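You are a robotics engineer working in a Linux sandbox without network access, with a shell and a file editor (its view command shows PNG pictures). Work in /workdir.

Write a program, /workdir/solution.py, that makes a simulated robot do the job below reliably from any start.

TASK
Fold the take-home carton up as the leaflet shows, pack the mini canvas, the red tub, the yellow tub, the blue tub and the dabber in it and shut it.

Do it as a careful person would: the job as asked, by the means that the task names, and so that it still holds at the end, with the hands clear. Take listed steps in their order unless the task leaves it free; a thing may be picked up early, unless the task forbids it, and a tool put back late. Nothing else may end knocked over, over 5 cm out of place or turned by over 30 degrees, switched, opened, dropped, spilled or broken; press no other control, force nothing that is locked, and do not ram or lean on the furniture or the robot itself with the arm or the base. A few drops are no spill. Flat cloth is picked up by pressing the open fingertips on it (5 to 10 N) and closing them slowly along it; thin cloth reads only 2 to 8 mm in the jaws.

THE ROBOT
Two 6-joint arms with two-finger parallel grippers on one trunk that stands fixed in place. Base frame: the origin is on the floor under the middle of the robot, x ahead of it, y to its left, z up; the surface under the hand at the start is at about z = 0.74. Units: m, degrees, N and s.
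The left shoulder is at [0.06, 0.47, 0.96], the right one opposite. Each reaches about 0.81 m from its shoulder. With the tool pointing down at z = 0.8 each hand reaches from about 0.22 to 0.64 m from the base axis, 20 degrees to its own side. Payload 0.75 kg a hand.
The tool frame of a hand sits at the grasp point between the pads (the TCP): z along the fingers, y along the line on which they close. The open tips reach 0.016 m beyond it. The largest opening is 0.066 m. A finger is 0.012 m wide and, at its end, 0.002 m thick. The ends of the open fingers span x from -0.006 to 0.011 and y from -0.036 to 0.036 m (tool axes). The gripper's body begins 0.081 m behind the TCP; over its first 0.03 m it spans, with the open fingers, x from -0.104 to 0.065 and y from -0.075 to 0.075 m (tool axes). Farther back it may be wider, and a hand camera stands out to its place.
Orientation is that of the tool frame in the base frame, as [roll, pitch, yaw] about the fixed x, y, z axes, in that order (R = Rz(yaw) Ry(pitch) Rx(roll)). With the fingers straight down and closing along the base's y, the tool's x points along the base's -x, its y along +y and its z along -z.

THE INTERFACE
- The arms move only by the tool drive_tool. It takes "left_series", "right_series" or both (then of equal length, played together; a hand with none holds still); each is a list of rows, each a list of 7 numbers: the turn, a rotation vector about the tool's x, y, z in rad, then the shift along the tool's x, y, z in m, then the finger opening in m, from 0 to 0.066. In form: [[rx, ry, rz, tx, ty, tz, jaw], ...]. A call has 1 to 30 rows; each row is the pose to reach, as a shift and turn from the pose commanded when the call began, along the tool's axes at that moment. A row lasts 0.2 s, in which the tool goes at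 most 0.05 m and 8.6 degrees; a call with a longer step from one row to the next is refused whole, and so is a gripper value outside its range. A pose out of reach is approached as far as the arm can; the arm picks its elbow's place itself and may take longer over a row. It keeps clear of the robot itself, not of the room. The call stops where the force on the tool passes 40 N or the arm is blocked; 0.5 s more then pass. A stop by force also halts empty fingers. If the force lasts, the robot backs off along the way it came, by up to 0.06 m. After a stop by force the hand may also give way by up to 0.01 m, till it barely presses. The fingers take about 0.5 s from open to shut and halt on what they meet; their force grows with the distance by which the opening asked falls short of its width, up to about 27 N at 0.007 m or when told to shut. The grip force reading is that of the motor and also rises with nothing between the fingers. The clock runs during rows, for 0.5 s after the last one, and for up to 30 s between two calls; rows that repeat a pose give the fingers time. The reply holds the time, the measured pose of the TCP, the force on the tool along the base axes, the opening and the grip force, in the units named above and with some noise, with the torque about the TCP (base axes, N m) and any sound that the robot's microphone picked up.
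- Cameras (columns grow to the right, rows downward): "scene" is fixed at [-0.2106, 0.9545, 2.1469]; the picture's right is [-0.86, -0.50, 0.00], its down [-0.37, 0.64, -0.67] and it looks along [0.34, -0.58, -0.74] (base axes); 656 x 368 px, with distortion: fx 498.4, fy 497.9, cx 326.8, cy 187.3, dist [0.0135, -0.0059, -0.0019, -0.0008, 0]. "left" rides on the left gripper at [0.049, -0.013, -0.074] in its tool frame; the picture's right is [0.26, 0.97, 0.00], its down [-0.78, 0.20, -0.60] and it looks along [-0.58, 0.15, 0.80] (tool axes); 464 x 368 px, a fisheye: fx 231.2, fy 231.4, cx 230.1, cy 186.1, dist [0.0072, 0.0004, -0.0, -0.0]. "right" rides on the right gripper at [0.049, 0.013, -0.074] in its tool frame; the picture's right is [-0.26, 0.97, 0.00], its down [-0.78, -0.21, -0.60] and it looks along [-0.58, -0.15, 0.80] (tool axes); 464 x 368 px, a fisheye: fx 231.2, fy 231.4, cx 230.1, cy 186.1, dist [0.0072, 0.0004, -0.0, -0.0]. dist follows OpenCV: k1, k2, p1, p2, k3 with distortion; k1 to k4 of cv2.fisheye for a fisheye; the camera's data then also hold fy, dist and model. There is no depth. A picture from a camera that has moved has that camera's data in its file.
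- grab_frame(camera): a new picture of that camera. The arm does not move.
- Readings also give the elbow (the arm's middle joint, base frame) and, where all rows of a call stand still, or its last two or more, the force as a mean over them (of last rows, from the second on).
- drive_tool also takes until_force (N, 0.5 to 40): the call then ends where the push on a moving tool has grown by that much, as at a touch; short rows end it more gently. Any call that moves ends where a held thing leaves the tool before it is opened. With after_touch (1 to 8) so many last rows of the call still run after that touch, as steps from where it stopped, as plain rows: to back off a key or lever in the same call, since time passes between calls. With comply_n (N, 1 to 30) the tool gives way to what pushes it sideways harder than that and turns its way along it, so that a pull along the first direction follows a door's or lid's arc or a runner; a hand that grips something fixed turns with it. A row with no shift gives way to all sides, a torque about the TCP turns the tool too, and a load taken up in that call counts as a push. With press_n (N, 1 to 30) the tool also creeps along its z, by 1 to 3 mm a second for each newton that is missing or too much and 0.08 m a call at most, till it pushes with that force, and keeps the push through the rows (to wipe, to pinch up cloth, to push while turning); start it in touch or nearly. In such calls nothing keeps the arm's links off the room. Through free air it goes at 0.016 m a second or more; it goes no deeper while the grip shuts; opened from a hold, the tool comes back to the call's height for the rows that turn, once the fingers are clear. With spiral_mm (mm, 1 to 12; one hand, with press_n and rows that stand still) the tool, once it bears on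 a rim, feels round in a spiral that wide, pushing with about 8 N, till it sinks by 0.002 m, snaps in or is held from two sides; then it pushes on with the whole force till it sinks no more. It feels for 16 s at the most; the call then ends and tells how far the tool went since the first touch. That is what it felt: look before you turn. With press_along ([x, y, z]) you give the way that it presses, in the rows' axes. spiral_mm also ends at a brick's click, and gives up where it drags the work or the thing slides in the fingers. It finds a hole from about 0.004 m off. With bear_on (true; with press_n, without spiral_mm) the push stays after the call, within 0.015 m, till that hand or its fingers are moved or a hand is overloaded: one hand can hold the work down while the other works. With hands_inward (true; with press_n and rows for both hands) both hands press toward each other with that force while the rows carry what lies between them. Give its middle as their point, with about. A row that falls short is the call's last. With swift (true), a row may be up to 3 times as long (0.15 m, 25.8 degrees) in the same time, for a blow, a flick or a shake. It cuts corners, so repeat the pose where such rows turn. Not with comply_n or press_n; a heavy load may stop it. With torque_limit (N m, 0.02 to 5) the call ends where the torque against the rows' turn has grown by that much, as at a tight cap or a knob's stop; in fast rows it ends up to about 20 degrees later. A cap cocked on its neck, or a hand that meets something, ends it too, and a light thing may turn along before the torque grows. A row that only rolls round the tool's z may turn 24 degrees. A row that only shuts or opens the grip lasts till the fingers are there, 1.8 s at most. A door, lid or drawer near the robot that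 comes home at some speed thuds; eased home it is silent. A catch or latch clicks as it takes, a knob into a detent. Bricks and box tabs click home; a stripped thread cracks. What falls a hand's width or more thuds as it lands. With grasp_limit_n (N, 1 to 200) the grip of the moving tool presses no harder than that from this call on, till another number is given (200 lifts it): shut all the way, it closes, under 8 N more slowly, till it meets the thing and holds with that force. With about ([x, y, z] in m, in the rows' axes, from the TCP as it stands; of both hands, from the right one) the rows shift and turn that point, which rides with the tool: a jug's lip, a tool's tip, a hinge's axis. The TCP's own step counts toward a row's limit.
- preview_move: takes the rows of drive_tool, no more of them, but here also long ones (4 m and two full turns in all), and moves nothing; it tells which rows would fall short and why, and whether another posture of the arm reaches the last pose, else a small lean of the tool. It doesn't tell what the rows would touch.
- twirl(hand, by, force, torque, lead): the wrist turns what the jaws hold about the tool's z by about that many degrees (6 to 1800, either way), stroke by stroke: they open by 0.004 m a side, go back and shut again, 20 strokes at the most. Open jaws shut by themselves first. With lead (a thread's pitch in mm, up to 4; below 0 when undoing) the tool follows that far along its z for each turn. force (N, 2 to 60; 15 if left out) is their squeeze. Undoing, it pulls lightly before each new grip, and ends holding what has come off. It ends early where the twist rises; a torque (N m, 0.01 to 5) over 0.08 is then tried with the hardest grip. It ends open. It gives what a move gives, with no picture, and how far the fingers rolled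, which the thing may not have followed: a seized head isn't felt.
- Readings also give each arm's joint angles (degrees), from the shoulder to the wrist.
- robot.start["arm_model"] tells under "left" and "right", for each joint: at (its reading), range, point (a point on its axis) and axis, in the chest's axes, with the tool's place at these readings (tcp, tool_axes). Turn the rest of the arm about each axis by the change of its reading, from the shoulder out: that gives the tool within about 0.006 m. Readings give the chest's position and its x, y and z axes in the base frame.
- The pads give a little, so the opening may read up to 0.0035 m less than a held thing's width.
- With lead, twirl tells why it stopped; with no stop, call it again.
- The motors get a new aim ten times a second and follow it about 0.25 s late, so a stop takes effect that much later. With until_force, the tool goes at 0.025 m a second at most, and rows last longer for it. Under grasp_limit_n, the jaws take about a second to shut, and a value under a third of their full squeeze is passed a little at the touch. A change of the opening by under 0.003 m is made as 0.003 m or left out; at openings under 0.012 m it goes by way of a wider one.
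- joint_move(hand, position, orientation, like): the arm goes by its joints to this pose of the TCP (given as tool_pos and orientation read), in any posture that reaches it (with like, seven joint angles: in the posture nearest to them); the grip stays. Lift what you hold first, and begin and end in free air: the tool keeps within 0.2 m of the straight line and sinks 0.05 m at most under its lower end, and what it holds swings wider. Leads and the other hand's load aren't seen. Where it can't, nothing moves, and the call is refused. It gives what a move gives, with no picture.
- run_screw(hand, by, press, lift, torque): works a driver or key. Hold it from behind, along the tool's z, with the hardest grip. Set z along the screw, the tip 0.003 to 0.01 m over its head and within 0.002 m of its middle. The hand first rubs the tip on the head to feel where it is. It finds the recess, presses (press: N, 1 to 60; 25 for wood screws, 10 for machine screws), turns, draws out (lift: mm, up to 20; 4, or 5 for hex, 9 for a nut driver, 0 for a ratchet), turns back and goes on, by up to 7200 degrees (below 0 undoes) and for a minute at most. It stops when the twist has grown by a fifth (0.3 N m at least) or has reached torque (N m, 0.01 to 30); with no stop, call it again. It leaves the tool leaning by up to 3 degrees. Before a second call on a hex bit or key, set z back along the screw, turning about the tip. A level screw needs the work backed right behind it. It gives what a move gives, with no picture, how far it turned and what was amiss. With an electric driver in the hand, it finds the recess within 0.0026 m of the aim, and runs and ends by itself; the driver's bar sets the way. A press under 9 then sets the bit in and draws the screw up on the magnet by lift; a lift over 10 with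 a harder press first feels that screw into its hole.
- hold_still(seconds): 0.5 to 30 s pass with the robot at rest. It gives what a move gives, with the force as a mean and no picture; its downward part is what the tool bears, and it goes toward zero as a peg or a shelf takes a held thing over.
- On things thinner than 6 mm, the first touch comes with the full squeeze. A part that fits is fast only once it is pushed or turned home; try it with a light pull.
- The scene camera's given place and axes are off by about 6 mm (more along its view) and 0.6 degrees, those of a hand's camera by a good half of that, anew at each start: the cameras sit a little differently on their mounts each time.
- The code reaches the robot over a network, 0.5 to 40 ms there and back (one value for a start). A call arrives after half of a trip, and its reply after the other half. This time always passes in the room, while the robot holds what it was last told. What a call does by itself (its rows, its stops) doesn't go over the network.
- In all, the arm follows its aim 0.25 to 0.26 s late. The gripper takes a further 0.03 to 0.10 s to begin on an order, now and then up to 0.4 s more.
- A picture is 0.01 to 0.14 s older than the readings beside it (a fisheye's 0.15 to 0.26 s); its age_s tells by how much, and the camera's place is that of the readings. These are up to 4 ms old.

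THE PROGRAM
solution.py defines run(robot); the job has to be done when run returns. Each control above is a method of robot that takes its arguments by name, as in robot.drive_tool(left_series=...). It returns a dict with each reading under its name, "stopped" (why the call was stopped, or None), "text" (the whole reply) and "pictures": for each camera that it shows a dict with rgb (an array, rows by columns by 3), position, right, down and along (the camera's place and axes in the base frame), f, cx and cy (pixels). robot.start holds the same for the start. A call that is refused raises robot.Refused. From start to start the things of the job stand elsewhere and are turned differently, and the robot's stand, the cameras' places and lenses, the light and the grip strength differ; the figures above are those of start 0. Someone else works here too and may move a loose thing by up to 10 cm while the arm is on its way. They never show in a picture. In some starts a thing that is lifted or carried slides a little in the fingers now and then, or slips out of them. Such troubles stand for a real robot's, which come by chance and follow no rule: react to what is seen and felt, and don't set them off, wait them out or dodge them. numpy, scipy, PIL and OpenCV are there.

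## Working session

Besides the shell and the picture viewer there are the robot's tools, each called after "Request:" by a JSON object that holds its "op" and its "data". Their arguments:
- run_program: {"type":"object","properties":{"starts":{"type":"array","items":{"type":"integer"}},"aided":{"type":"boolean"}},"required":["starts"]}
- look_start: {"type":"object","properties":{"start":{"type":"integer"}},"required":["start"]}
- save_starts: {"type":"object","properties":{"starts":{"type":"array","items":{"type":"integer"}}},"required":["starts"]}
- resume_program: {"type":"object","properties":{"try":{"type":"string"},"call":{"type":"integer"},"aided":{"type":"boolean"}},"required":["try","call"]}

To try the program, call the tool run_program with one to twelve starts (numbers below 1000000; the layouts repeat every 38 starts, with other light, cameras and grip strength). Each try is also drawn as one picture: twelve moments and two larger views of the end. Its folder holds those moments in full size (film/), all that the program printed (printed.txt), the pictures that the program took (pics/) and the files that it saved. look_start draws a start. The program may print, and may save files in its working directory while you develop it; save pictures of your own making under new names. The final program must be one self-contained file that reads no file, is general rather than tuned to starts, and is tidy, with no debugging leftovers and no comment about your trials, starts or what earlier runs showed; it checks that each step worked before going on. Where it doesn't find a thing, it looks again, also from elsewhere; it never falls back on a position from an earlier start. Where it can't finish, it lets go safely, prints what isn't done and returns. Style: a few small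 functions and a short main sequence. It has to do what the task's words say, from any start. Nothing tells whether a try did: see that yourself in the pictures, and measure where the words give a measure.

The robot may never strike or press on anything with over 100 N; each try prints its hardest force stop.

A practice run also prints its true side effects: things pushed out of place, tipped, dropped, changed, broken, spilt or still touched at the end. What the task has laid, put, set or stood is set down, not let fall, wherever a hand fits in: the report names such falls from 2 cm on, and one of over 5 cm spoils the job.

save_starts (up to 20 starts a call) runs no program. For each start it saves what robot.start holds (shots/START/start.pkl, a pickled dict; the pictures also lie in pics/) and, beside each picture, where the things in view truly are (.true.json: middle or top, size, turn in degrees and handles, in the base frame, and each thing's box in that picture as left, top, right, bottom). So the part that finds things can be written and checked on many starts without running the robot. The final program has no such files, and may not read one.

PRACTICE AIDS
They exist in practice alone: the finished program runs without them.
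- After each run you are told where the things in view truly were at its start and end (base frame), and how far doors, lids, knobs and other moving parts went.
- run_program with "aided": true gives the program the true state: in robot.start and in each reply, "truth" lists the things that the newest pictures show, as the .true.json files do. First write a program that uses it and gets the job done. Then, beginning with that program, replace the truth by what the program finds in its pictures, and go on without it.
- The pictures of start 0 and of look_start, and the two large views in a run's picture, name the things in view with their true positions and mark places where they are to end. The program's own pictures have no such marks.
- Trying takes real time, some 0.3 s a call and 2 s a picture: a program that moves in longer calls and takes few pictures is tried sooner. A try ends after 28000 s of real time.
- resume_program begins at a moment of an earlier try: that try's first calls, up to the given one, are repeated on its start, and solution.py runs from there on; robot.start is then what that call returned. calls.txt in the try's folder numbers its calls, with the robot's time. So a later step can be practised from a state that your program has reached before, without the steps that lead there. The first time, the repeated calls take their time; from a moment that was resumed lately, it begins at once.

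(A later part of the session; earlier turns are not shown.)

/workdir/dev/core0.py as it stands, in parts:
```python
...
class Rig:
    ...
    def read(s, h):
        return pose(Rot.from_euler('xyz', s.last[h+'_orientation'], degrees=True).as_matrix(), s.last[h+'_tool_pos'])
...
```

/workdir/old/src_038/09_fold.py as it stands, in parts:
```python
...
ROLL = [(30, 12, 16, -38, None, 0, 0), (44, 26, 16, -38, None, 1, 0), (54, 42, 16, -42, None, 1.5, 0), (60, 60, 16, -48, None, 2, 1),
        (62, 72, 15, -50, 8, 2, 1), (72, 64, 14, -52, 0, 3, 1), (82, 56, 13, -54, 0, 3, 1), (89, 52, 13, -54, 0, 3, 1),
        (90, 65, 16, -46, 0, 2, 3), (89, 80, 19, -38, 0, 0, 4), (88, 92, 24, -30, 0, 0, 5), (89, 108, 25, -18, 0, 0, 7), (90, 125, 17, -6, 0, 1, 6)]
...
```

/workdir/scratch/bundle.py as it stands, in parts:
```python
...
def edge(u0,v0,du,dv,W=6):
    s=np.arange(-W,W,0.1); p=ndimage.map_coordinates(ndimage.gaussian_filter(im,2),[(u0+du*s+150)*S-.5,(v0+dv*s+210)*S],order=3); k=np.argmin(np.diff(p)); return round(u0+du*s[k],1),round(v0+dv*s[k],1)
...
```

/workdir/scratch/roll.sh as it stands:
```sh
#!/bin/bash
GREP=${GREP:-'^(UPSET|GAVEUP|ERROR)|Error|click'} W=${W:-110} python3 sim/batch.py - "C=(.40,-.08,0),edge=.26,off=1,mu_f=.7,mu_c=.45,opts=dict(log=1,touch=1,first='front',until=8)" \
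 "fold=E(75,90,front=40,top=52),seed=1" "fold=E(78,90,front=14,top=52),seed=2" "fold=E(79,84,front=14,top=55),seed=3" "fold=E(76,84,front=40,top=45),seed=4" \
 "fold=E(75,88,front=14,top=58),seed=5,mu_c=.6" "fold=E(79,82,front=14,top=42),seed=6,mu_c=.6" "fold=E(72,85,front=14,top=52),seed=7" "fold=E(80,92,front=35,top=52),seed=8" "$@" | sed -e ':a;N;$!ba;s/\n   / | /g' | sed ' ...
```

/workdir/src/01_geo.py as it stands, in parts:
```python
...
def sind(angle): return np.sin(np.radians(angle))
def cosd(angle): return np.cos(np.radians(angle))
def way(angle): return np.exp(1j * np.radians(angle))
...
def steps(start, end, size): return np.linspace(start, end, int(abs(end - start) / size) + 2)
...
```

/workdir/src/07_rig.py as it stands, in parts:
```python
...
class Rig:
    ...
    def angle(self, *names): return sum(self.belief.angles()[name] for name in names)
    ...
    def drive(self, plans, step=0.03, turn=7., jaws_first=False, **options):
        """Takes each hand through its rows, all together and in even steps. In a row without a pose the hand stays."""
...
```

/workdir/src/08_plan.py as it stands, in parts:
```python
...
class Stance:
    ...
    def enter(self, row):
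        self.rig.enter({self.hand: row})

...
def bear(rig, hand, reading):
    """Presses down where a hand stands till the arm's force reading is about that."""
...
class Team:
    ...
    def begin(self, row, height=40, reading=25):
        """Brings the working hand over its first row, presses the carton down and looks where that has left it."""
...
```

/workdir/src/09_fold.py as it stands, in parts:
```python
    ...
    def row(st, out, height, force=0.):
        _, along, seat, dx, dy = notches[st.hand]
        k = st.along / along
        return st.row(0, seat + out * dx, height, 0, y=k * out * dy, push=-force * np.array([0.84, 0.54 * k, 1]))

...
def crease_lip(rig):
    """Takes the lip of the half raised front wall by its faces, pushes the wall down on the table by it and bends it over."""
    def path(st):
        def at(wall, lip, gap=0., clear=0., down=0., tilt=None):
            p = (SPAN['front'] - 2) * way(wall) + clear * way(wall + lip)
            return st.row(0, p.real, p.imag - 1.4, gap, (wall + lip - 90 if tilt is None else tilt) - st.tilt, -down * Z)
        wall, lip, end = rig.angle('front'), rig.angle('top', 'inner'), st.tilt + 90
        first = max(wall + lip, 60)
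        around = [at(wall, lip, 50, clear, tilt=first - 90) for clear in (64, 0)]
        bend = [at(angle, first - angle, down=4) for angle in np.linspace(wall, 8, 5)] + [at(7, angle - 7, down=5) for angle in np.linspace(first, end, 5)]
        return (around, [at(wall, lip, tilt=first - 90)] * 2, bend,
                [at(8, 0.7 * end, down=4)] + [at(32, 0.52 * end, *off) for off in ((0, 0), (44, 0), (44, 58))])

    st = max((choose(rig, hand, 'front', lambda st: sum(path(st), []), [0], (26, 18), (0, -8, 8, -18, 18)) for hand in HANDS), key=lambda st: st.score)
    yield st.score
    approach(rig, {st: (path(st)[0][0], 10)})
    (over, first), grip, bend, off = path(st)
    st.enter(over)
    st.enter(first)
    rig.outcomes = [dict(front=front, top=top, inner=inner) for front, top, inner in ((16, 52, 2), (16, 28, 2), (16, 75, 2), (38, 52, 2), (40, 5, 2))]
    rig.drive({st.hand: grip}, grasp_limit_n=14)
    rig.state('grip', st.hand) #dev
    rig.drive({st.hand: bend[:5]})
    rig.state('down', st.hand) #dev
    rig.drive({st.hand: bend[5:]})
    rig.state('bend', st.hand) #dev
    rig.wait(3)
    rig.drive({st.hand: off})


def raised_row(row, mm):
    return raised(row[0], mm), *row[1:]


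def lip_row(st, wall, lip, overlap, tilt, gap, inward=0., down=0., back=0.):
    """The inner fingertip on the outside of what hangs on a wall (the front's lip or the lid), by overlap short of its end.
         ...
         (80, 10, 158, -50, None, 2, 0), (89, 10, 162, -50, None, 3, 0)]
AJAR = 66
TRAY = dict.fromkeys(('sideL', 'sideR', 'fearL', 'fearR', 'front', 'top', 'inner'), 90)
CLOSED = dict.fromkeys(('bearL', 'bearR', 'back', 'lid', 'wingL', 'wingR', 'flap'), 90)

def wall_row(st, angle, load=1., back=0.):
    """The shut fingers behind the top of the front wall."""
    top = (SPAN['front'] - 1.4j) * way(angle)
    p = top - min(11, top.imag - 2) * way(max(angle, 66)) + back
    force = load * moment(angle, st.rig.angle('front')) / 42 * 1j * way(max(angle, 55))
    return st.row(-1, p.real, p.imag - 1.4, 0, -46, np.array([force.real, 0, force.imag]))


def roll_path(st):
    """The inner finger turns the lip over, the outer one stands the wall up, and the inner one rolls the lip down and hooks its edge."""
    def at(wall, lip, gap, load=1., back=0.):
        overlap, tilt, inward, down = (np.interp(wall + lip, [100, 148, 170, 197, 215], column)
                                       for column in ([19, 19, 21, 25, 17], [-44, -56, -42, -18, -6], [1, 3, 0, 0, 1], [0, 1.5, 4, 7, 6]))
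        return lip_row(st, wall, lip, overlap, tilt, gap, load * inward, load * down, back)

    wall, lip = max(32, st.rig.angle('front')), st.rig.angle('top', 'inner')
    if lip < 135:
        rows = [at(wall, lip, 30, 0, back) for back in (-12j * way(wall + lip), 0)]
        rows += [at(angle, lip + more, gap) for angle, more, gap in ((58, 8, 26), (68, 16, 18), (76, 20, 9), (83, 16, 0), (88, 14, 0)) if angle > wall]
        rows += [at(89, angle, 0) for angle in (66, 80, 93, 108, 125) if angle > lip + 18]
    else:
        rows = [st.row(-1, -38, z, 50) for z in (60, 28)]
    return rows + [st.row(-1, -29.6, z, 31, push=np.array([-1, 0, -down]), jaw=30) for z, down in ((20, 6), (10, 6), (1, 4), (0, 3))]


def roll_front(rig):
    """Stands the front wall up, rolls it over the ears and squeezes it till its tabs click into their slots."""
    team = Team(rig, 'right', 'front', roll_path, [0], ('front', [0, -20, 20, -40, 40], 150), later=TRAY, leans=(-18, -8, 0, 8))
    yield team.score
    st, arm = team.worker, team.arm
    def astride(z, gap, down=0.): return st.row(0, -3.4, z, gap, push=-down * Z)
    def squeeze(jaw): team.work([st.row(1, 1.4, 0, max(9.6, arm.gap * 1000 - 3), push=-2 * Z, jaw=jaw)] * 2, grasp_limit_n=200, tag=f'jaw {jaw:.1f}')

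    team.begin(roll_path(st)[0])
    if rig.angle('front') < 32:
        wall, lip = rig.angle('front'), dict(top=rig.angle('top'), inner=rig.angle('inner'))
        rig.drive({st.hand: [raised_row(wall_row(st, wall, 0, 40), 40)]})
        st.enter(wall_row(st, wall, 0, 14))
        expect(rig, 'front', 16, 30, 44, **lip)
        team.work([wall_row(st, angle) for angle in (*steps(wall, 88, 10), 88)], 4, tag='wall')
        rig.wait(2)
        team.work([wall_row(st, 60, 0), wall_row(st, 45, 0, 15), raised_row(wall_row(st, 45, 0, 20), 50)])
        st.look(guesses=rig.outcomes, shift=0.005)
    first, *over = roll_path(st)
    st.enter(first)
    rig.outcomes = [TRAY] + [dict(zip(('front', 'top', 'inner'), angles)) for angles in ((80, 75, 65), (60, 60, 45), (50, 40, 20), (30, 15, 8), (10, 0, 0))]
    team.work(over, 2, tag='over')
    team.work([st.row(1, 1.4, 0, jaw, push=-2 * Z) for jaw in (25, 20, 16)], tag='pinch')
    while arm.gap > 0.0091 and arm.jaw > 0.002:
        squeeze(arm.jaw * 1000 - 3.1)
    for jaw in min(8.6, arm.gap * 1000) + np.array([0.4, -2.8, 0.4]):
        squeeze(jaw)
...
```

```bash
cd /workdir && python3 - <<'EOF'
import re
p='src/09_fold.py'; s=open(p).read()
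old=s[s.index('def roll_path(st):'):s.index('def roll_front(rig):')]
new='''def roll_path(st):
    """The inner finger turns the lip over and presses the ears down with it, which stands the sides up. The outer one jams them
    with the wall, so that the lip can let the ears spring back. Then the inner one rolls the lip down and hooks its edge."""
    def at(wall, lip, gap=0, jam=0., load=1., back=0.):
        overlap, tilt, inward, down = (np.interp(wall + lip, [100, 148, 170, 197, 215], column)
                                       for column in ([19, 19, 21, 25, 17], [-44, -56, -42, -18, -6], [1, 3, 0, 0, 1], [0, 1.5, 4, 7, 6]))
        return lip_row(st, wall, lip, overlap, tilt, gap, load * max(jam, inward), load * down, back)

    wall, lip = max(32, st.rig.angle('front')), st.rig.angle('top', 'inner')
    if lip < 135:
        rows = [at(wall, lip, 30, 0, 0, back) for back in (-12j * way(wall + lip), 0)]
        rows += [at(angle, lip + more, gap) for angle, more, gap in ((58, 8, 26), (68, 14, 18), (76, 16, 9), (82, 14, 0), (86, 12, 0)) if angle > wall]
        rows += [at(87, angle) for angle in (80, 93) if angle > lip + 18]
        rows += [at(90, angle, 0, jam) for angle, jam in ((90, 9), (80, 10), (64, 10), (64, 10), (80, 9), (93, 6), (108, 3), (125, 0)) if angle > lip]
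    else:
        rows = [st.row(-1, -38, z, 50) for z in (60, 28)]
    return rows + [st.row(-1, -29.6, z, 31, push=np.array([-1, 0, -down]), jaw=30) for z, down in ((20, 6), (10, 6), (1, 4), (0, 3))]


'''
s=s.replace(old,new); open(p,'w').write(s)
EOF
time scratch/roll.sh; for k in 1 4; do grep -A1 " over " scratch/batch$k.txt | sed 's/| hold [0-9]*//; s/| \[0.*//; s/l:.>base[^ ]* //g; s/bear.=[0-9]* //g' | sed -e ':a;N;$!ba;s/\n      / ::/g' | cut -c1-270; echo; done
```

```text
--0 E(75,90,front=40,top=52),seed=1: t=25 peak 41 front=47 top=52 sideL=75 fearL=90 sideR=75 fearR=90 | UPSET 20 force
--1 E(78,90,front=14,top=52),seed=2: t=47 peak 29 front=90 top=90 inner=90 sideL=90 fearL=90 sideR=90 fearR=90 |    !! 35 heard: click, click
--2 E(79,84,front=14,top=55),seed=3: t=48 peak 23 front=90 top=90 inner=90 sideL=90 fearL=90 sideR=90 fearR=90 |    !! 36 heard: click, click
--3 E(76,84,front=40,top=45),seed=4: t=37 peak 29 front=90 top=90 inner=90 sideL=90 fearL=90 sideR=90 fearR=90 |    !! 28 heard: click, click
--4 E(75,88,front=14,top=58),seed=5,mu_c=.6: t=32 peak 41 front=47 top=58 inner=4 sideL=75 fearL=88 sideR=75 fearR=88 | UPSET 28 force
--5 E(79,82,front=14,top=42),seed=6,mu_c=.6: t=17 peak 16 front=13 top=53 sideL=79 fearL=82 sideR=79 fearR=82 bearR=82
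--6 E(72,85,front=14,top=52),seed=7: t=33 peak 41 front=47 top=52 sideL=72 fearL=85 sideR=72 fearR=85 | UPSET 28 force
--7 E(80,92,front=35,top=52),seed=8: t=38 peak 23 front=90 top=90 inner=90 sideL=90 fearL=90 sideR=90 fearR=90 |    !! 27 heard: click, click
 #20 over | r [-1 -123  49] e[-1 2 -0] F[-4 -6 7] gap 56.1/0  | front=61 top=61 inner=2 fearL=90 fearR=90  :: r:p>inner[-1,1,0]
 #21 over | r [-1 -98 48] e[-1 -0 -0] F[-1 -2 -3] gap 47.3/0  | front=76 top=68 inner=4  :: r:p>inner[0,1,-1]
 #22 over | r [-1 -90 49] e[-1 -3 -1] F[-1 -2 -3] gap 40.8/1  | front=81 top=72 fearL=99 fearR=99  :: r:p>inner[1,0,-2] r:m>front[0,3,-1]
 #23 over | r [-0 -87 46] e[-0 -1 -0] F[-0 -0 -2] gap 33.2/1  | front=86 top=82 inner=7 sideL=86 fearL=107 sideR=86 fearR=107  :: r:p>inner[1,1,-5] inner>fearL[-1,0,-1] inner>fearR[1,0,-1]
 #24 over | r [-0 -83 50] e[-0 1 3] F[-2 -12 11] gap 39.6/3  | front=91 top=65 inner=3 fearL=101 fearR=101  :: r:p>inner[0,0,-1] r:m>front[3,13,-6] front>fearL[0,4,0] front>fearR[0,4,0]
 #25 over | r [-0 -84 53] e[-0 1 2] F[-3 -12 10] gap 44.2/1  | top=54 inner=0 sideL=84 sideR=84  :: r:m>front[3,13,-7] front>fearL[0,4,0] front>fearR[0,4,0]
 #26 over | r [1 -83 44] e[1 1 -2] F[-0 -6 -1] gap 32.9/1  | top=82 inner=9 sideL=89 fearL=103 sideR=89 fearR=103  :: r:p>inner[1,4,-7] r:m>front[-1,3,1] front>fearL[-1,3,0] front>fearR[1,3,0] inner>fearL[-1,0,-4] inner>fearR[1,0,-4]
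 #27 over | r [3 -82 46] e[3 0 10] F[-7 -8 20] gap 30.6/0  | inner=22 sideL=90 sideR=90  :: r:p>inner[3,5,-15] front>fearL[0,2,0] front>fearR[0,2,0] top>sideL[-9,0,2] top>sideR[9,0,2] inner>fearL[-2,0,-14] inner>fearR[2,0,-14]
 #28 over | r [2 -82  9] e[2 1 -4] F[-2 -3 9] gap 30.9/4  | front=88 top=91 inner=59 fearL=90 fearR=90  :: r:p>inner[0,-4,-1] r:m>front[-1,4,-2] top>fearL[0,0,-1] top>fearR[0,0,-1] inner>fearL[0,-2,-2] inner>fearR[0,-2,-2]
 #29 over | r [2 -81  6] e[2 1 3] F[-2 -3 9] gap 31.1/4  |  :: r:p>inner[0,-4,0] r:m>front[-1,4,-3] top>fearL[0,0,-1] top>fearR[0,0,-1] inner>fearL[0,-2,-2] inner>fearR[0,-2,-2]

 #21 over | r [ 1 -119  48] e[1 4 1] F[-4 -5 7] gap 57.6/0  | front=59 top=68 inner=2 fearL=88 fearR=88  :: r:p>inner[0,1,0]
 #22 over | r [0 -99 46] e[1 -1 -1] F[0 -1 -5] gap 46.1/0  | front=70 top=79 inner=4 fearL=94 fearR=94  :: r:p>inner[0,1,-2]
 #23 over | r [1 -92 48] e[1 -5 -1] F[-1 -3 -3] gap 39.4/2  | front=76 sideL=77 fearL=102 sideR=77 fearR=102  :: r:p>inner[0,-1,-2] r:m>front[1,4,-1]
 #24 over | r [1 -81 48] e[1 2 1] F[-1 -10  2] gap 34.7/4  | front=92 top=73 sideL=82 fearL=118 sideR=82 fearR=118  :: r:p>inner[0,2,-4] r:m>front[0,8,-1] front>fearL[-2,6,0] front>fearR[2,6,0] inner>fearL[0,0,-2] inner>fearR[0,0,-2]
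 #25 over | r [1 -82 51] e[1 2 3] F[0 -9 10] gap 39.2/2  | top=63 inner=2 fearL=105 fearR=105  :: r:p>inner[0,0,-1] r:m>front[0,9,-5] front>fearL[-1,5,0] front>fearR[1,5,0] inner>fearL[0,0,-1] inner>fearR[0,0,-1]
 #26 over | r [2 -83 47] e[2 1 3] F[-4 -7 15] gap 28.4/3  | top=83 inner=8 sideL=89 fearL=108 sideR=89 fearR=108  :: r:p>inner[1,0,-10] r:m>front[-1,3,1] front>fearL[-1,1,0] front>fearR[1,1,0] inner>fearL[-3,-1,-6] inner>fearR[3,-1,-6]
 #27 over | r [2 -83 49] e[3 -1 27] F[-11 -11 35] gap 28.9/0  | top=82 inner=17  :: r:p>inner[7,9,-31] front>fearL[-5,8,0] front>fearR[5,8,0] inner>fearL[-13,-4,-23] inner>fearR[13,-4,-23]

real	1m12.610s
user	2m10.902s
sys	0m3.976s
```

```bash
cd /workdir && for r in 038_start14 038_start1 038_start8; do grep -E "^ #[0-9]+ (fear|bear|pinch)|^ACT (fear|bear)|^  ->.*(side|ear)" runs/$r/log.txt | sed 's/| \[0.*//; s/| [rl] \[[^|]*|//; s/ hold [0-9]* |//' | cut -c1-110 | head -34; echo; done | cut -c1-100
```

```text
  -> 52 t=53 [ 0.396 -0.088] -3 sideR=5(5)
  -> 69 t=74 [ 0.397 -0.09 ] -6 sideR=40(40)
  -> 88 t=97 [ 0.396 -0.095] -7 sideR=87(88) fearR=-33(-32) bearR=-32(-32)
  -> 105 t=119 [ 0.391 -0.092] -6 sideL=9(9)
  -> 122 t=140 [ 0.399 -0.096] -5 sideL=44(45)
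  -> 139 t=163 [ 0.392 -0.099] -6 inner=4(nan) sideL=88(85) fearL=-16(-14) bearL=-8(-14)
ACT fearR fold_ear 5.5
 #148 fearR  sideL=85 fearR=38 
 #149 fearR  fearL=-14 fearR=113 
 #150 fearR  fearR=132 
 #151 pinch  fearR=167 
  -> 155 t=181 [ 0.395 -0.102] -7 fearR=84(84)
  -> 165 t=205 [ 0.385 -0.091] 9 sideL=83(84)
ACT fearL fold_ear 4.7
 #175 fearL  sideL=90 fearL=47 bearL=-14 sideR=84 fearR=83 
 #176 fearL  sideL=83 fearL=132 
 #177 fearL  sideL=85 fearL=140 
 #178 pinch  fearL=165 
  -> 182 t=226 [ 0.384 -0.095] 9 sideL=78(80) fearL=83(83) bearL=-14(-14)
ACT bearR fold_ear 5.5
 #192 bearR  fearL=83 bearR=35 
 #193 bearR  bearR=112 
 #194 bearR  bearR=135 
 #195 pinch  sideR=81 bearR=169 
 #196 pinch  bearR=172 
  -> 201 t=249 [ 0.379 -0.095] 10 sideR=82(82) bearR=97(97)
ACT bearL fold_ear 6.8
 #221 bearL  sideL=79 bearL=47 
 #222 bearL  bearL=130 bearR=97 
 #223 bearL  bearL=142 
 #224 pinch  bearL=170 
 #225 pinch  bearL=172 
  -> 230 t=300 [ 0.406 -0.071] -12 bearL=97(97)
  -> 267 t=345 [ 0.427 -0.033] -11 front=53(51) top=35(37) inner=14(7) sideL=85(85)

  -> 28 t=26 [ 0.442 -0.074] 19 sideR=7(8)
  -> 57 t=60 [ 0.402 -0.074] -1 sideR=45(44)
  -> 76 t=83 [ 0.398 -0.077] -1 sideR=84(85) fearR=-15(-15) bearR=-8(-15)
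  -> 91 t=100 [ 0.392 -0.071] -1 sideL=11(12)
  -> 110 t=122 [ 0.401 -0.074] -1 sideL=44(45)
  -> 127 t=142 [ 0.406 -0.078] -1 inner=5(-0) sideL=90(89) fearL=-37(-35) bearL=-35(-35)
ACT fearR fold_ear 5.1
 #137 fearR  sideL=89 sideR=87 fearR=60 
 #138 fearR  fearR=126 
 #139 fearR  fearR=142 
 #140 pinch  fearR=164 
  -> 144 t=164 [ 0.41  -0.083] -1 fearR=84(83) bearR=-14(-15)
  -> 164 t=204 [ 0.388 -0.089] 11 sideL=86(87)
ACT fearL fold_ear 4.7
 #174 fearL  sideL=86 fearL=29 bearL=-35 sideR=84 fearR=83 
 #175 fearL  fearL=106 
 #176 fearL  fearL=139 
 #177 pinch  fearL=165 
  -> 181 t=225 [ 0.388 -0.09 ] 12 fearL=82(83)
ACT bearR fold_ear 9.1
 #191 bearR  fearL=83 bearR=53 
 #192 bearR  sideR=82 bearR=121 
 #193 bearR  bearR=132 
 #194 pinch  sideR=78 bearR=172 
  -> 199 t=249 [ 0.384 -0.091] 12 sideR=78(78) bearR=96(96)
ACT bearL fold_ear 4.8
 #220 bearL  sideL=82 bearL=26 
 #221 bearL  bearL=102 bearR=95 
 #222 bearL  bearL=137 
 #223 pinch  bearL=169 
 #224 pinch  bearL=172 
  -> 229 t=300 [ 0.402 -0.076] -11 bearL=97(97)
  -> 245 t=319 [ 0.404 -0.079] -11 front=9(10) sideL=82(82)
  -> 267 t=347 [ 0.412 -0.062] -11 front=50(52) top=37(45) inner=19(1) sideL=89(90)

  -> 100 t=98 [ 0.411 -0.085] -1 inner=4(nan) sideR=6(6)
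  -> 117 t=117 [ 0.409 -0.088] -3 sideR=44(43)
  -> 136 t=142 [ 0.412 -0.095] -3 sideR=85(86) fearR=-26(-25) bearR=-8(-25)
  -> 152 t=162 [ 0.409 -0.092] -2 sideL=5(7) bearR=-8(-25)
  -> 169 t=184 [ 0.415 -0.096] -1 sideL=47(48) bearR=-8(-25)
  -> 186 t=204 [ 0.413 -0.099] -1 inner=7(0) sideL=92(90) fearL=-38(-37) bearL=-37(-37) bearR=-8(-25
ACT fearR fold_ear 5.0
 #198 fearR  sideR=90 fearR=50 
 #199 fearR  sideR=85 fearR=119 
 #200 fearR  sideR=88 fearR=137 
 #201 pinch  fearR=163 
  -> 205 t=225 [ 0.414 -0.1  ] -1 inner=7(0) sideR=79(81) fearR=82(82) bearR=-9(-25)
ACT fearL fold_ear -1.0
 #214 fearL  sideL=83 fearL=29 bearL=-37 sideR=81 fearR=82 
 #215 fearL  fearL=107 
 #216 fearL  fearL=137 
 #217 pinch  fearL=166 
  -> 221 t=260 [ 0.409 -0.1  ] 0 inner=8(0) sideL=81(82) fearL=83(83)
ACT bearR fold_ear 2.9
 #241 bearR  fearL=83 sideR=85 bearR=52 
 #242 bearR  bearR=124 
 #243 bearR  bearR=135 
 #244 pinch  sideR=82 bearR=170 
 #245 pinch  sideR=86 bearR=172 
  -> 250 t=301 [ 0.388 -0.073] -1 bearR=96(97)
ACT bearL fold_ear 4.8
 #270 bearL  bearL=24 
 #271 bearL  bearL=102 bearR=96 
 #272 bearL  bearL=139 
 #273 pinch  bearL=172 
 #274 pinch  
  -> 279 t=356 [ 0.403 -0.073] -12 bearL=99(97) sideR=85(nan)
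 #315 pinch  
  -> 326 t=413 [ 0.405 -0.072] -12 front=4(6) inner=3(-1) sideL=85(nan)
```

```bash
cd /workdir && cat > scratch/roll2.sh <<'EOF'
#!/bin/bash
GREP=${GREP:-'^(UPSET|GAVEUP|ERROR)|Error|click'} W=${W:-110} python3 sim/batch.py - "C=(.40,-.08,0),edge=.26,off=1,mu_f=.7,mu_c=.45,opts=dict(log=1,touch=1,first='front',until=8)" \
 "fold=dict(E(75,70,front=40,top=52),bearL=95,bearR=95),seed=1" "fold=dict(E(78,74,front=14,top=52),bearL=95,bearR=95),seed=2" "fold=dict(E(85,66,front=14,top=55),bearL=95,bearR=95),seed=3" "fold=dict(E(82,70,front=14,top=48),bearL=95,bearR=95),seed=4" \
 "fold=dict(E(75,72,front=14,top=58),bearL=95,bearR=95),seed=5,mu_c=.6" "fold=dict(E(84,62,front=14,top=50),bearL=95,bearR=95),seed=6,mu_c=.6" "fold=dict(E(72,70,front=14,top=52),bearL=95,bearR=95),seed=7" "fold=dict(E(78,78,front=35,top=52),bearL=95,bearR=95),seed=8,mu_c=.3" "$@" | sed -e ':a;N;$!ba;s/\n   / | /g' | sed 's/bear.=[0-9]*[ ,]//g; s/at \[.*peak/peak/; s/fold=dict//' | cut -c1-230
EOF
chmod +x scratch/roll2.sh; cp src/09_fold.py scratch/09_jam.py; cp old/src_041b/09_fold.py src/; time scratch/roll2.sh; for k in 1 4 5; do grep -A1 " \(over\|wall\) " scratch/batch$k.txt | sed 's/| hold [0-9]*//; s/| \[0.*//; s/l:.>base[^ ]* //g; s/bear.=[0-9]* //g' | sed -e ':a;N;$!ba;s/\n      / ::/g' | cut -c1-200; echo; done
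```

```text
--0 (E(75,70,front=40,top=52),bearR=95),seed=1: t=35 peak 25 front=90 top=90 inner=90 sideL=90 fearL=90 sideR=90 fearR=90 |    !! 24 heard: click, click
--1 (E(78,74,front=14,top=52),bearR=95),seed=2: t=44 peak 26 front=90 top=90 inner=90 sideL=90 fearL=90 sideR=90 fearR=90 |    !! 33 heard: click, click
--2 (E(85,66,front=14,top=55),bearR=95),seed=3: t=46 peak 26 front=90 top=90 inner=90 sideL=90 fearL=90 sideR=90 fearR=90 |    !! 34 heard: click, click
--3 (E(82,70,front=14,top=48),bearR=95),seed=4: t=44 peak 25 front=90 top=90 inner=90 sideL=90 fearL=90 sideR=90 fearR=90 |    !! 34 heard: click, click
--4 (E(75,72,front=14,top=58),bearR=95),seed=5,mu_c=.6: t=30 peak 45 front=46 top=58 sideL=75 fearL=73 sideR=75 fearR=73 | UPSET 26 force
--5 (E(84,62,front=14,top=50),bearR=95),seed=6,mu_c=.6: t=44 peak 26 front=90 top=90 inner=90 sideL=90 fearL=90 sideR=90 fearR=90 |    !! 34 heard: click, click
--6 (E(72,70,front=14,top=52),bearR=95),seed=7: t=30 peak 40 front=46 top=52 sideL=72 fearL=70 sideR=72 fearR=70 | UPSET 26 force
--7 (E(78,78,front=35,top=52),bearR=95),seed=8,mu_c=.3: t=34 peak 26 front=90 top=90 inner=90 sideL=90 fearL=90 sideR=90 fearR=90 |    !! 22 heard: click, click
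 #13 wall | r [ 1 -131  24] e[1 -2 2] F[-1 -4 -6] gap 0.0/16  | front=41 top=52 sideL=78 fearL=74 sideR=78 fearR=74  :: r:p>front[1,4,0] r:p>top[0,1,0]
 #14 wall | r [ 1 -105  38] e[1 -0 0] F[0 -4 -6] gap 0.0/17  | front=81 fearL=88 fearR=88  :: r:m>front[0,5,-1]
 #15 wall | r [ 1 -100  38] e[1 -1 0] F[-1 -6 -2] gap 0.0/17  | front=89 top=50 fearL=98 fearR=98  :: r:m>front[0,5,-1]
--
 #21 over | r [ 1 -123  50] e[1 3 1] F[-4 -5 7] gap 55.7/0  | front=59 top=62 inner=2 fearL=80 fearR=80  :: r:p>inner[-1,1,0]
 #22 over | r [0 -98 48] e[0 -1 -0] F[0 -1 -4] gap 46.8/0  | front=73 top=72 inner=5 fearL=89 fearR=89  :: r:p>inner[0,2,-2]
 #23 over | r [1 -89 48] e[1 -4 -1] F[-1 -3 -3] gap 41.0/2  | front=80 sideL=80 fearL=97 sideR=80 fearR=97  :: r:p>inner[1,0,-3] r:m>front[1,4,-1]
 #24 over | r [1 -86 45] e[1 -2 -1] F[1 -1 -2] gap 32.8/0  | front=86 top=85 inner=8 sideL=88 fearL=98 sideR=88 fearR=98  :: r:p>inner[0,1,-4] inner>fearL[0,0,-1] inner>fearR[0,0,-1]
 #25 over | r [2 -83 40] e[2 0 3] F[-4 -6 13] gap 30.7/0  | front=88 top=95 inner=21 sideL=90 fearL=90 sideR=90 fearR=90  :: r:p>inner[0,1,-7] r:m>front[0,1,-1] top>fearL[0,1,-6] top>fearR[0,1,-6]
 #26 over | r [-0 -82  9] e[-0 1 -4] F[-2 -4 9] gap 31.1/4  | top=91 inner=58  :: r:p>inner[-1,-4,0] r:m>front[-1,5,-3] inner>fearL[0,-2,-2] inner>fearR[0,-2,-2]
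 #27 over | r [-0 -82  5] e[-0 1 3] F[-4 -6 10] gap 31.2/5  |  :: r:p>inner[0,-4,0] r:m>front[0,5,-3] top>fearL[0,0,-1] top>fearR[0,0,-1] inner>fearL[0,-2,-2] inner>fearR[0,-2,-2]

 #13 wall | r [ 1 -131  24] e[1 -2 1] F[-1 -4 -7] gap 0.0/16  | front=41 top=58 sideL=75 fearL=72 sideR=75 fearR=72  :: r:p>front[1,5,0]
 #14 wall | r [ 1 -106  38] e[1 -1 0] F[-0 -5 -6] gap 0.0/17  | front=80 top=56 fearL=91 fearR=91  :: r:m>front[0,5,-1]
 #15 wall | r [ 1 -100  39] e[1 -1 0] F[-2 -7 -2] gap 0.0/17  | front=88 top=54 inner=-2 fearL=102 fearR=102  :: r:m>front[0,5,-1] inner>fearL[0,0,-1] inner>fearR[0,0,-1]
--
 #21 over | r [-0 -119  47] e[0 3 1] F[-4 -5 7] gap 57.7/0  | front=59 top=69 inner=2 fearL=78 fearR=78  :: r:p>inner[0,1,0]
 #22 over | r [-0 -99 47] e[0 -1 1] F[-0 -1 -3] gap 45.2/1  | front=70 top=79 inner=5 fearL=95 fearR=95  :: r:p>inner[1,1,-3] inner>fearL[-1,0,-1] inner>fearR[1,0,-1]
 #23 over | r [0 -91 47] e[1 -6 -1] F[-2 -3 -1] gap 39.2/3  | front=77 top=81 sideL=78 fearL=107 sideR=78 fearR=107  :: r:p>inner[1,-1,-4] r:m>front[1,5,-2] inner>fearL[0,0,-1] inner>fearR[0,0,-1]
 #24 over | r [2 -84 49] e[2 2 4] F[-6 -6 16] gap 27.5/1  | front=91 sideL=86 fearL=120 sideR=86 fearR=120  :: r:p>inner[2,2,-10] r:m>front[-1,1,0] front>fearL[-1,1,0] front>fearR[1,1,0] inner>fearL[-
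 #25 over | r [2 -84 53] e[3 -2 30] F[-14 -15 39] gap 28.4/0  | inner=9  :: r:p>inner[10,12,-35] front>fearL[-6,10,0] front>fearR[6,10,0] inner>fearL[-8,-4,-21] inner>fearR[8,-4,-21]

 #13 wall | r [ 0 -131  22] e[0 -2 0] F[-1 -4 -7] gap 0.0/16  | front=39 top=50 sideL=77 fearL=71 sideR=77 fearR=71  :: r:p>front[0,1,0] r:p>top[0,4,1] front>fearL[0,0,1] front>fearR[0,0,1]
 #14 wall | r [ 0 -104  39] e[0 1 1] F[0 -4 -6] gap 0.0/17  | front=82 sideL=82 fearL=88 sideR=82 fearR=88  :: r:m>front[0,4,0]
 #15 wall | r [ 0 -101  39] e[0 -2 0] F[-3 -7 -0] gap 0.0/17  | front=88 sideL=83 fearL=92 sideR=83 fearR=92  :: r:m>front[0,5,-1]
--
 #21 over | r [ 1 -124  51] e[1 3 1] F[-4 -6 7] gap 55.0/0  | front=58 top=60 inner=2 sideL=82 fearL=82 sideR=82 fearR=82  :: r:p>inner[-1,1,0]
 #22 over | r [1 -98 49] e[1 -0 1] F[-3 -5 4] gap 47.3/0  | front=73 top=68 inner=4 fearL=86 fearR=86  :: r:p>inner[-1,1,-1]
 #23 over | r [1 -89 49] e[1 -4 -1] F[-1 -3 -3] gap 41.7/2  | front=80 top=72 sideL=84 fearL=88 sideR=84 fearR=88  :: r:p>inner[0,0,-3] r:m>front[1,3,-1]
 #24 over | r [2 -87 45] e[2 -3 -2] F[1 -1 -2] gap 32.8/0  | front=84 top=86 inner=9 sideL=88 sideR=88  :: r:p>inner[0,1,-4] top>fearL[-1,0,-1] top>fearR[1,0,-1]
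 #25 over | r [2 -83 40] e[2 -0 3] F[-4 -6 13] gap 30.7/0  | front=88 top=94 inner=22  :: r:p>inner[0,1,-7] r:m>front[0,1,-1] top>fearL[0,1,-3] top>fearR[0,1,-3] inner>fearL[0,0,-1] inner>fearR[0,0,-1
 #26 over | r [-0 -82  9] e[-0 0 -4] F[-2 -4 9] gap 31.2/4  | top=90 inner=60  :: r:p>inner[0,-4,0] r:m>front[-1,5,-3] inner>fearL[0,-2,-2] inner>fearR[0,-2,-2]
 #27 over | r [-1 -82  5] e[-1 0 2] F[-3 -5 10] gap 31.2/5  | top=88  :: r:p>inner[0,-4,0] r:m>front[-1,5,-3] inner>fearL[0,-2,-2] inner>fearR[0,-2,-2]

real	1m5.524s
user	1m59.334s
sys	0m3.508s
```

```bash
cd /workdir && cp scratch/09_jam.py src/09_fold.py && python3 - <<'EOF'
p='src/09_fold.py'; s=open(p).read()
old=s[s.index('def roll_path(st):'):s.index('def roll_front(rig):')]
new='''def roll_path(st):
    """The shut fingers stand the wall up and open over its top. While the outer one holds the wall, the inner one turns the lip over,
    which presses the ears down and so draws the sides upright. It then rolls the lip down and hooks its edge."""
    def at(wall, lip, overlap, tilt, inward, down, gap=0): return lip_row(st, wall, lip, overlap, tilt, gap, inward, down)

    wall, lip = st.rig.angle('front'), st.rig.angle('top', 'inner')
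    if lip < 135:
        rows = [wall_row(st, wall, 0, 14)] + [wall_row(st, angle) for angle in steps(min(wall, 75), 84, 10)]
        rows += [at(85, lip + 2, 45, -48, 3.5, 0, None), at(86, lip + 6, 33, -54, 3.5, 0, 3), at(88, lip + 6, 21, -52, 4, 0)]
        rows += [at(89, *row) for row in ((72, 21, -46, 3, 2.5), (83, 21, -40, 1, 4), (95, 23, -30, 0, 5.5), (108, 25, -18, 0, 7), (125, 17, -6, 1, 6)) if row[0] > lip + 10]
    else:
        rows = [st.row(-1, -38, z, 50) for z in (60, 28)]
    return rows + [st.row(-1, -29.6, z, 31, push=np.array([-1, 0, -down]), jaw=30) for z, down in ((20, 6), (10, 6), (1, 4), (0, 3))]


'''
s=s.replace(old,new)
old=s[s.index("    team.begin(roll_path(st)[0])\n"):s.index("    first, *over = roll_path(st)")]
s=s.replace(old,"    team.begin(roll_path(st)[0])\n")
s=s.replace("    st.enter(first)\n    rig.outcomes = [TRAY]","    rig.drive({st.hand: [raised_row(first, 45)]}, jaws_first=True)\n    st.enter(first)\n    rig.outcomes = [TRAY]")
s=s.replace("rows = [wall_row(st, wall, 0, 14)] +","rows = [wall_row(st, wall, 0, 14 + 45 * max(0, cosd(wall + lip)))] +")
open(p,'w').write(s)
EOF
scratch/roll2.sh; for k in 4 6; do grep -A1 " \(over\|wall\) " scratch/batch$k.txt | sed 's/| hold [0-9]*//; s/| \[0.*//; s/l:.>base[^ ]* //g; s/bear.=[0-9]* //g' | sed -e ':a;N;$!ba;s/\n      / ::/g' | cut -c1-200; echo; done
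```

```text
--0 (E(75,70,front=40,top=52),bearR=95),seed=1: t=36 peak 26 front=90 top=90 inner=90 sideL=90 fearL=90 sideR=90 fearR=90 |    !! 26 heard: click, click
--1 (E(78,74,front=14,top=52),bearR=95),seed=2: t=40 peak 26 front=90 top=90 inner=90 sideL=90 fearL=90 sideR=90 fearR=90 |    !! 29 heard: click, click
--2 (E(85,66,front=14,top=55),bearR=95),seed=3: t=41 peak 27 front=90 top=90 inner=90 sideL=90 fearL=90 sideR=90 fearR=90 |    !! 30 heard: click, click
--3 (E(82,70,front=14,top=48),bearR=95),seed=4: t=24 peak 41 front=45 top=48 sideL=82 fearL=78 sideR=82 fearR=78 | UPSET 21 force
--4 (E(75,72,front=14,top=58),bearR=95),seed=5,mu_c=.6: t=40 peak 26 front=90 top=90 inner=90 sideL=90 fearL=90 sideR=90 fearR=90 |    !! 29 heard: click, click
--5 (E(84,62,front=14,top=50),bearR=95),seed=6,mu_c=.6: t=39 peak 25 front=90 top=90 inner=90 sideL=90 fearL=90 sideR=90 fearR=90 |    !! 30 heard: click, click
--6 (E(72,70,front=14,top=52),bearR=95),seed=7: t=40 peak 28 front=90 top=90 inner=90 sideL=90 fearL=90 sideR=90 fearR=90 |    !! 29 heard: click, click
--7 (E(78,78,front=35,top=52),bearR=95),seed=8,mu_c=.3: t=36 peak 24 front=90 top=90 inner=90 sideL=90 fearL=90 sideR=90 fearR=90 |    !! 25 heard: click, click
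 #13 over | r [-0 -139  8] e[-0 -2 -0] F[-1 -3 -6] gap 0.0/16  | front=20 top=58 sideL=75 fearL=72 sideR=75 fearR=72  :: r:p>top[1,3,0]
 #14 over | r [ 0 -131  23] e[0 -1 1] F[-2 -5 -6] gap 0.0/16  | front=40  :: r:p>front[1,6,0]
 #15 over | r [ 1 -118  32] e[1 1 1] F[-1 -4 -6] gap 0.0/17  | front=60 fearL=78 fearR=78  :: r:m>front[1,5,0]
 #16 over | r [ 1 -107  37] e[1 -0 -0] F[-0 -4 -6] gap 0.0/17  | front=77 fearL=87 fearR=87  :: r:m>front[0,5,-1]
 #17 over | r [ 0 -101  49] e[0 -2 -7] F[6  1 -12] gap 0.0/18  | front=85 top=54 fearL=96 fearR=96  :: r:m>front[0,4,3] inner>fearL[0,0,-1] inner>fearR[0,0,-1]
 #18 over | r [-1 -83 59] e[-1 3 6] F[-0 -4 -4] gap 39.8/1  | front=88 fearL=100 fearR=100  :: r:m>front[0,5,-2] inner>fearL[0,0,-1] inner>fearR[0,0,-1]
 #19 over | r [-0 -84 47] e[0 0 0] F[1 -1 -2] gap 37.7/1  | front=83 top=76 inner=6 sideL=83 sideR=83  :: r:p>inner[0,2,-4] inner>fearL[-2,0,-3] inner>fearR[2,0,-3]
 #20 over | r [0 -87 45] e[0 -2 0] F[-4 -5 14] gap 28.5/5  | front=80 top=93 inner=12 sideL=90 fearL=90 sideR=90 fearR=90  :: r:p>inner[1,-2,-10] r:m>front[-1,5,2] inner>fearL[0,1,-7] inner>fearR[0,1,
 #21 over | r [0 -79 22] e[0 3 -0] F[-3 -4 11] gap 30.5/2  | front=88 inner=50  :: r:p>inner[-1,-1,-5] r:m>front[0,2,-1] top>fearL[-1,0,-5] top>fearR[1,0,-6] inner>fearL[0,-1,-1] inner>fearR[0,-1,-1]
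 #22 over | r [-1 -79  3] e[-1 4 -1] F[-1 -1 8] gap 30.8/3  | inner=57  :: r:p>base[1,2,-13] r:p>inner[0,-4,1] r:m>front[0,4,0] top>fearL[0,0,-1] top>fearR[0,0,-1] inner>fearL[0,-3,-2] inner>fearR[0,-
 #23 over | r [-1 -79  3] e[-1 4 0] F[2 4 3] gap 30.9/3  |  :: r:p>base[0,1,-8] r:p>inner[0,-4,1] r:m>front[0,3,0] top>fearL[0,0,-1] top>fearR[0,0,-1] inner>fearL[0,-3,-2] inner>fearR[0,-3,-2]

 #13 over | r [ 0 -140  8] e[0 -3 -0] F[-1 -3 -6] gap 0.0/16  | front=21 top=52 sideL=72 fearL=70 sideR=72 fearR=70  :: r:p>top[1,3,0]
 #14 over | r [ 0 -131  23] e[0 -1 2] F[-2 -5 -6] gap 0.0/16  | front=40  :: r:p>front[1,4,-1] r:p>top[1,2,0]
 #15 over | r [ 1 -118  33] e[1 1 1] F[-1 -5 -6] gap 0.0/17  | front=60 fearL=77 fearR=77  :: r:m>front[1,5,0]
 #16 over | r [ 1 -108  37] e[1 -0 -0] F[-0 -5 -6] gap 0.0/17  | front=78 fearL=87 fearR=87  :: r:m>front[0,5,-1]
 #17 over | r [ 0 -102  49] e[-0 -3 -8] F[6  1 -12] gap 0.0/18  | front=85 top=49 back=2 fearL=95 fearR=95  :: r:m>front[-1,4,4] inner>fearL[0,0,-1] inner>fearR[0,0,-1]
 #18 over | r [-1 -85 59] e[-1 3 3] F[0 -4 -6] gap 37.1/1  | front=90 back=0 sideL=74 fearL=102 sideR=74 fearR=102  :: r:m>front[0,5,0]
 #19 over | r [-0 -84 48] e[-0 0 1] F[0 -1 -2] gap 37.7/1  | front=87 top=71 inner=6 sideL=82 fearL=104 sideR=82 fearR=104  :: r:p>inner[0,2,-4] r:m>front[0,1,0] inner>fearL[-1,0,-2] inner>fearR[1,0,-
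 #20 over | r [0 -87 46] e[0 -2 0] F[-4 -6 13] gap 28.0/3  | front=83 top=92 inner=12 sideL=91 fearL=96 sideR=91 fearR=96  :: r:p>inner[1,-1,-9] r:m>front[-1,3,2] inner>sideL[-1,0,0] inner>fearL[0,0,-
 #21 over | r [1 -81 33] e[1 1 10] F[-1 -3 9] gap 30.3/1  | front=88 top=94 inner=39 fearL=90 fearR=90  :: r:p>inner[-1,-1,-6] r:m>front[-1,9,-6] top>fearL[0,2,-5] top>fearR[0,2,-5]
 #22 over | r [-1 -80  4] e[-1 2 0] F[-1 -3 15] gap 30.8/3  | top=87 inner=62  :: r:p>base[2,4,-22] r:p>inner[0,-5,1] r:m>front[0,5,1] inner>fearL[1,-3,-2] inner>fearR[-1,-3,-2]
 #23 over | r [-1 -80  4] e[-1 2 1] F[-3 -4 16] gap 30.8/3  |  :: r:p>base[1,3,-18] r:p>inner[0,-5,1] r:m>front[0,5,0] inner>fearL[1,-3,-2] inner>fearR[-1,-3,-2]
```

```bash
cd /workdir && for k in 3; do grep -A1 " \(over\|wall\) " scratch/batch$k.txt | sed 's/| hold [0-9]*//; s/| \[0.*//; s/l:.>base[^ ]* //g; s/bear.=[0-9]* //g' | sed -e ':a;N;$!ba;s/\n      / ::/g' | cut -c1-200|tail -6; echo; done; python3 - <<'EOF'
p='src/09_fold.py'; s=open(p).read()
old=s[s.index('def wall_row(st'):s.index('def roll_front(rig):')]
new='''def roll_path(st):
    """The shut fingers stand the wall up by the root of its lip, and open. While the outer one holds the wall, the inner one turns
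    the lip over, which presses the ears down and so draws the sides upright. It then rolls the lip down and hooks its edge."""
    wall, lip = st.rig.angle('front'), st.rig.angle('top', 'inner')
    if lip < 135:
        rows = [(wall, lip, 44, -50, None, 0, 0, 12 + 45 * max(0, cosd(wall + lip)))]
        rows += [(angle, lip + 5, 44, -50, None, 3.5 * sind(angle), -3 * cosd(angle)) for angle in steps(min(wall, 75), 85, 10)]
        rows += [(86, lip + 6, 33, -56, 2, 3.5), (88, lip + 6, 21, -53, 0, 4)]
        rows += [(89, angle, overlap, tilt, 0, *push) for angle, overlap, tilt, *push in ROLL if angle > lip + 10]
        rows = [lip_row(st, *row) for row in rows]
    else:
        rows = [st.row(-1, -38, z, 50) for z in (60, 28)]
    return rows + [st.row(-1, -29.6, z, 31, push=np.array([-1, 0, -down]), jaw=30) for z, down in ((20, 6), (10, 6), (1, 4), (0, 3))]


'''
s=s.replace(old,new)
s=s.replace("AJAR = 66\n","ROLL = [(72, 21, -46, 4, 2.5), (83, 21, -40, 3, 4), (95, 23, -30, 2, 5.5), (108, 25, -18, 1, 7), (125, 17, -6, 1, 6)]\nAJAR = 66\n")
open(p,'w').write(s)
EOF
scratch/roll2.sh; for k in 3 6; do grep -A1 " \(over\|wall\) " scratch/batch$k.txt | sed 's/| hold [0-9]*//; s/| \[0.*//; s/l:.>base[^ ]* //g; s/bear.=[0-9]* //g' | sed -e ':a;N;$!ba;s/\n      / ::/g' | cut -c1-200; echo; done
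```

```text
 #15 over | r [ 0 -119  32] e[0 0 1] F[-1 -5 -6] gap 0.0/17  | front=60 fearL=82 fearR=82  :: r:m>front[1,5,0]
 #16 over | r [ 1 -107  37] e[0 1 -0] F[0 -4 -6] gap 0.0/17  | front=80 fearL=87 fearR=87  :: r:m>front[0,4,0]
 #17 over | r [-1 -101  51] e[-1 -2 -5] F[4 0 -8] gap 0.0/16  | front=86 sideL=84 sideR=84  :: r:p>top[0,3,0] r:m>top[0,1,0] top>fearL[0,0,-1] top>fearR[0,0,-1]
 #18 over | r [-1 -82 69] e[-1 7 11] F[-1 -4 -1] gap 34.5/0  | front=91 top=57 fearL=98 fearR=98  :: r:m>top[1,4,-6] front>fearL[0,1,0] front>fearR[0,1,0] top>fearL[0,0,0] top>fearR[0,0,0]
 #19 over | r [-1 -78 67] e[-0 6 19] F[-6 -6 16] gap 36.1/0  | top=66 fearL=99  :: r:m>top[7,7,-24] front>fearL[-2,3,0] front>fearR[2,3,0] top>fearL[0,0,-1] top>fearR[0,0,-1] inner>fearL[-1,0,-3] inne
 #20 over | r [0 -78 57] e[0 8 12] F[-13 -10 36] gap 26.5/0  | top=76 inner=-2 sideL=86 sideR=86 fearR=101  :: r:m>top[7,5,-29] r:m>inner[2,0,-3] front>fearL[-2,2,0] front>fearR[2,2,0] top>fearL[0,0,-

--0 (E(75,70,front=40,top=52),bearR=95),seed=1: t=23 peak 40 front=43 top=52 sideL=75 fearL=71 sideR=75 fearR=71 | UPSET 19 force
--1 (E(78,74,front=14,top=52),bearR=95),seed=2: t=24 peak 42 front=41 top=52 inner=4 sideL=78 fearL=74 sideR=78 fearR=74 | UPSET 21 force
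--2 (E(85,66,front=14,top=55),bearR=95),seed=3: t=25 peak 41 front=35 top=55 sideL=84 fearL=77 sideR=84 fearR=77 | UPSET 21 force
--3 (E(82,70,front=14,top=48),bearR=95),seed=4: t=24 peak 40 front=43 top=49 sideL=82 fearL=78 sideR=82 fearR=78 | UPSET 20 force
--4 (E(75,72,front=14,top=58),bearR=95),seed=5,mu_c=.6: t=24 peak 41 front=40 top=58 sideL=75 fearL=72 sideR=75 fearR=72 | UPSET 20 force
--5 (E(84,62,front=14,top=50),bearR=95),seed=6,mu_c=.6: t=24 peak 40 front=38 top=50 sideL=83 fearL=77 sideR=83 fearR=77 | UPSET 20 force
--6 (E(72,70,front=14,top=52),bearR=95),seed=7: t=25 peak 43 front=46 top=52 sideL=72 fearL=70 sideR=72 fearR=70 | UPSET 22 force
--7 (E(78,78,front=35,top=52),bearR=95),seed=8,mu_c=.3: t=32 peak 37 front=44 top=52 inner=32 sideL=78 fearL=78 sideR=78 fearR=78 bearR=95
 #13 over | r [-1 -145  28] e[-0 2 3] F[1 1 -8] gap 0.0/17  | front=25 top=52 sideL=82 fearL=70 sideR=82 fearR=70  :: r:m>inner[1,2,1]
 #14 over | r [ 0 -137  39] e[0 -0 -0] F[3 1 -9] gap 0.0/17  | front=36 top=58 sideL=80 fearL=72 sideR=80 fearR=72  :: r:m>inner[1,3,1]
 #15 over | r [ 0 -125  49] e[0 -1 -1] F[-0 -2 -7] gap 0.0/17  | front=52 fearL=79 fearR=79  :: r:m>inner[0,3,1]
 #16 over | r [ 0 -106  57] e[-0 1 1] F[-1 -3 -5] gap 0.0/16  | front=70 fearL=85 fearR=85  :: r:p>inner[0,2,0] r:m>inner[0,1,0]
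 #17 over | r [0 -90 66] e[0 6 11] F[-2 -5 12] gap 22.4/0  | front=78 top=76 inner=4 sideL=84 fearL=88 sideR=84 fearR=88  :: r:m>inner[1,3,-7]
 #18 over | r [0 -77 66] e[1 8 15] F[-3 -4 11] gap 37.4/0  | front=81 top=94 inner=8 sideL=90 sideR=90  :: r:m>inner[3,5,-18] inner>fearL[0,2,-5] inner>fearR[0,2,-5]
 #19 over | r [1 -74 59] e[1 10 13] F[-6 -2 20] gap 30.5/0  | inner=10  :: r:m>inner[6,3,-27] inner>fearL[0,1,-12] inner>fearR[0,1,-12]

 #14 over | r [-0 -145  29] e[-0 2 3] F[1 1 -8] gap 0.0/17  | front=25 top=57 sideL=72 fearL=70 sideR=72 fearR=70  :: r:m>inner[1,2,0]
 #15 over | r [-0 -137  39] e[-0 -0 -0] F[2 0 -8] gap 0.0/17  | front=36 top=62  :: r:m>inner[1,3,1]
 #16 over | r [-0 -124  50] e[-0 -1 -1] F[-0 -2 -7] gap 0.0/17  | front=52 fearL=73 fearR=73  :: r:m>inner[0,3,0]
 #17 over | r [-0 -107  57] e[-0 0 1] F[-1 -4 -5] gap 0.0/16  | front=71 fearL=82 fearR=82  :: r:p>inner[0,3,-1]
 #18 over | r [-0 -89 67] e[-0 6 13] F[-4 -6 13] gap 23.5/0  | front=81 top=72 sideL=75 fearL=104 sideR=75 fearR=104  :: r:m>inner[2,4,-9] inner>fearL[0,0,-1] inner>fearR[0,0,-1]
 #19 over | r [-0 -72 68] e[-0 13 17] F[-2 -2 12] gap 37.2/0  | front=91 top=84 sideL=85 fearL=125 sideR=85 fearR=125  :: r:m>inner[2,3,-18] front>fearL[0,1,0] front>fearR[0,1,0] inner>fearL[0,1,-2] i
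 #20 over | r [0 -71 61] e[0 13 15] F[-6 -0 22] gap 30.2/0  | top=87 inner=-4  :: r:m>inner[6,1,-29] top>fearL[-1,0,-2] top>fearR[1,0,-2] inner>fearL[-1,0,-4] inner>fearR[1,0,-4]
 #21 over | r [1 -70 54] e[1 12 17] F[-14 -8 37] gap 30.7/0  | front=89 top=91 sideL=87 sideR=87  :: r:m>inner[9,2,-33] top>fearL[-1,1,-2] top>fearR[1,1,-2] inner>fearL[-1,0,-4] inner>fearR[1,0,-4]
```

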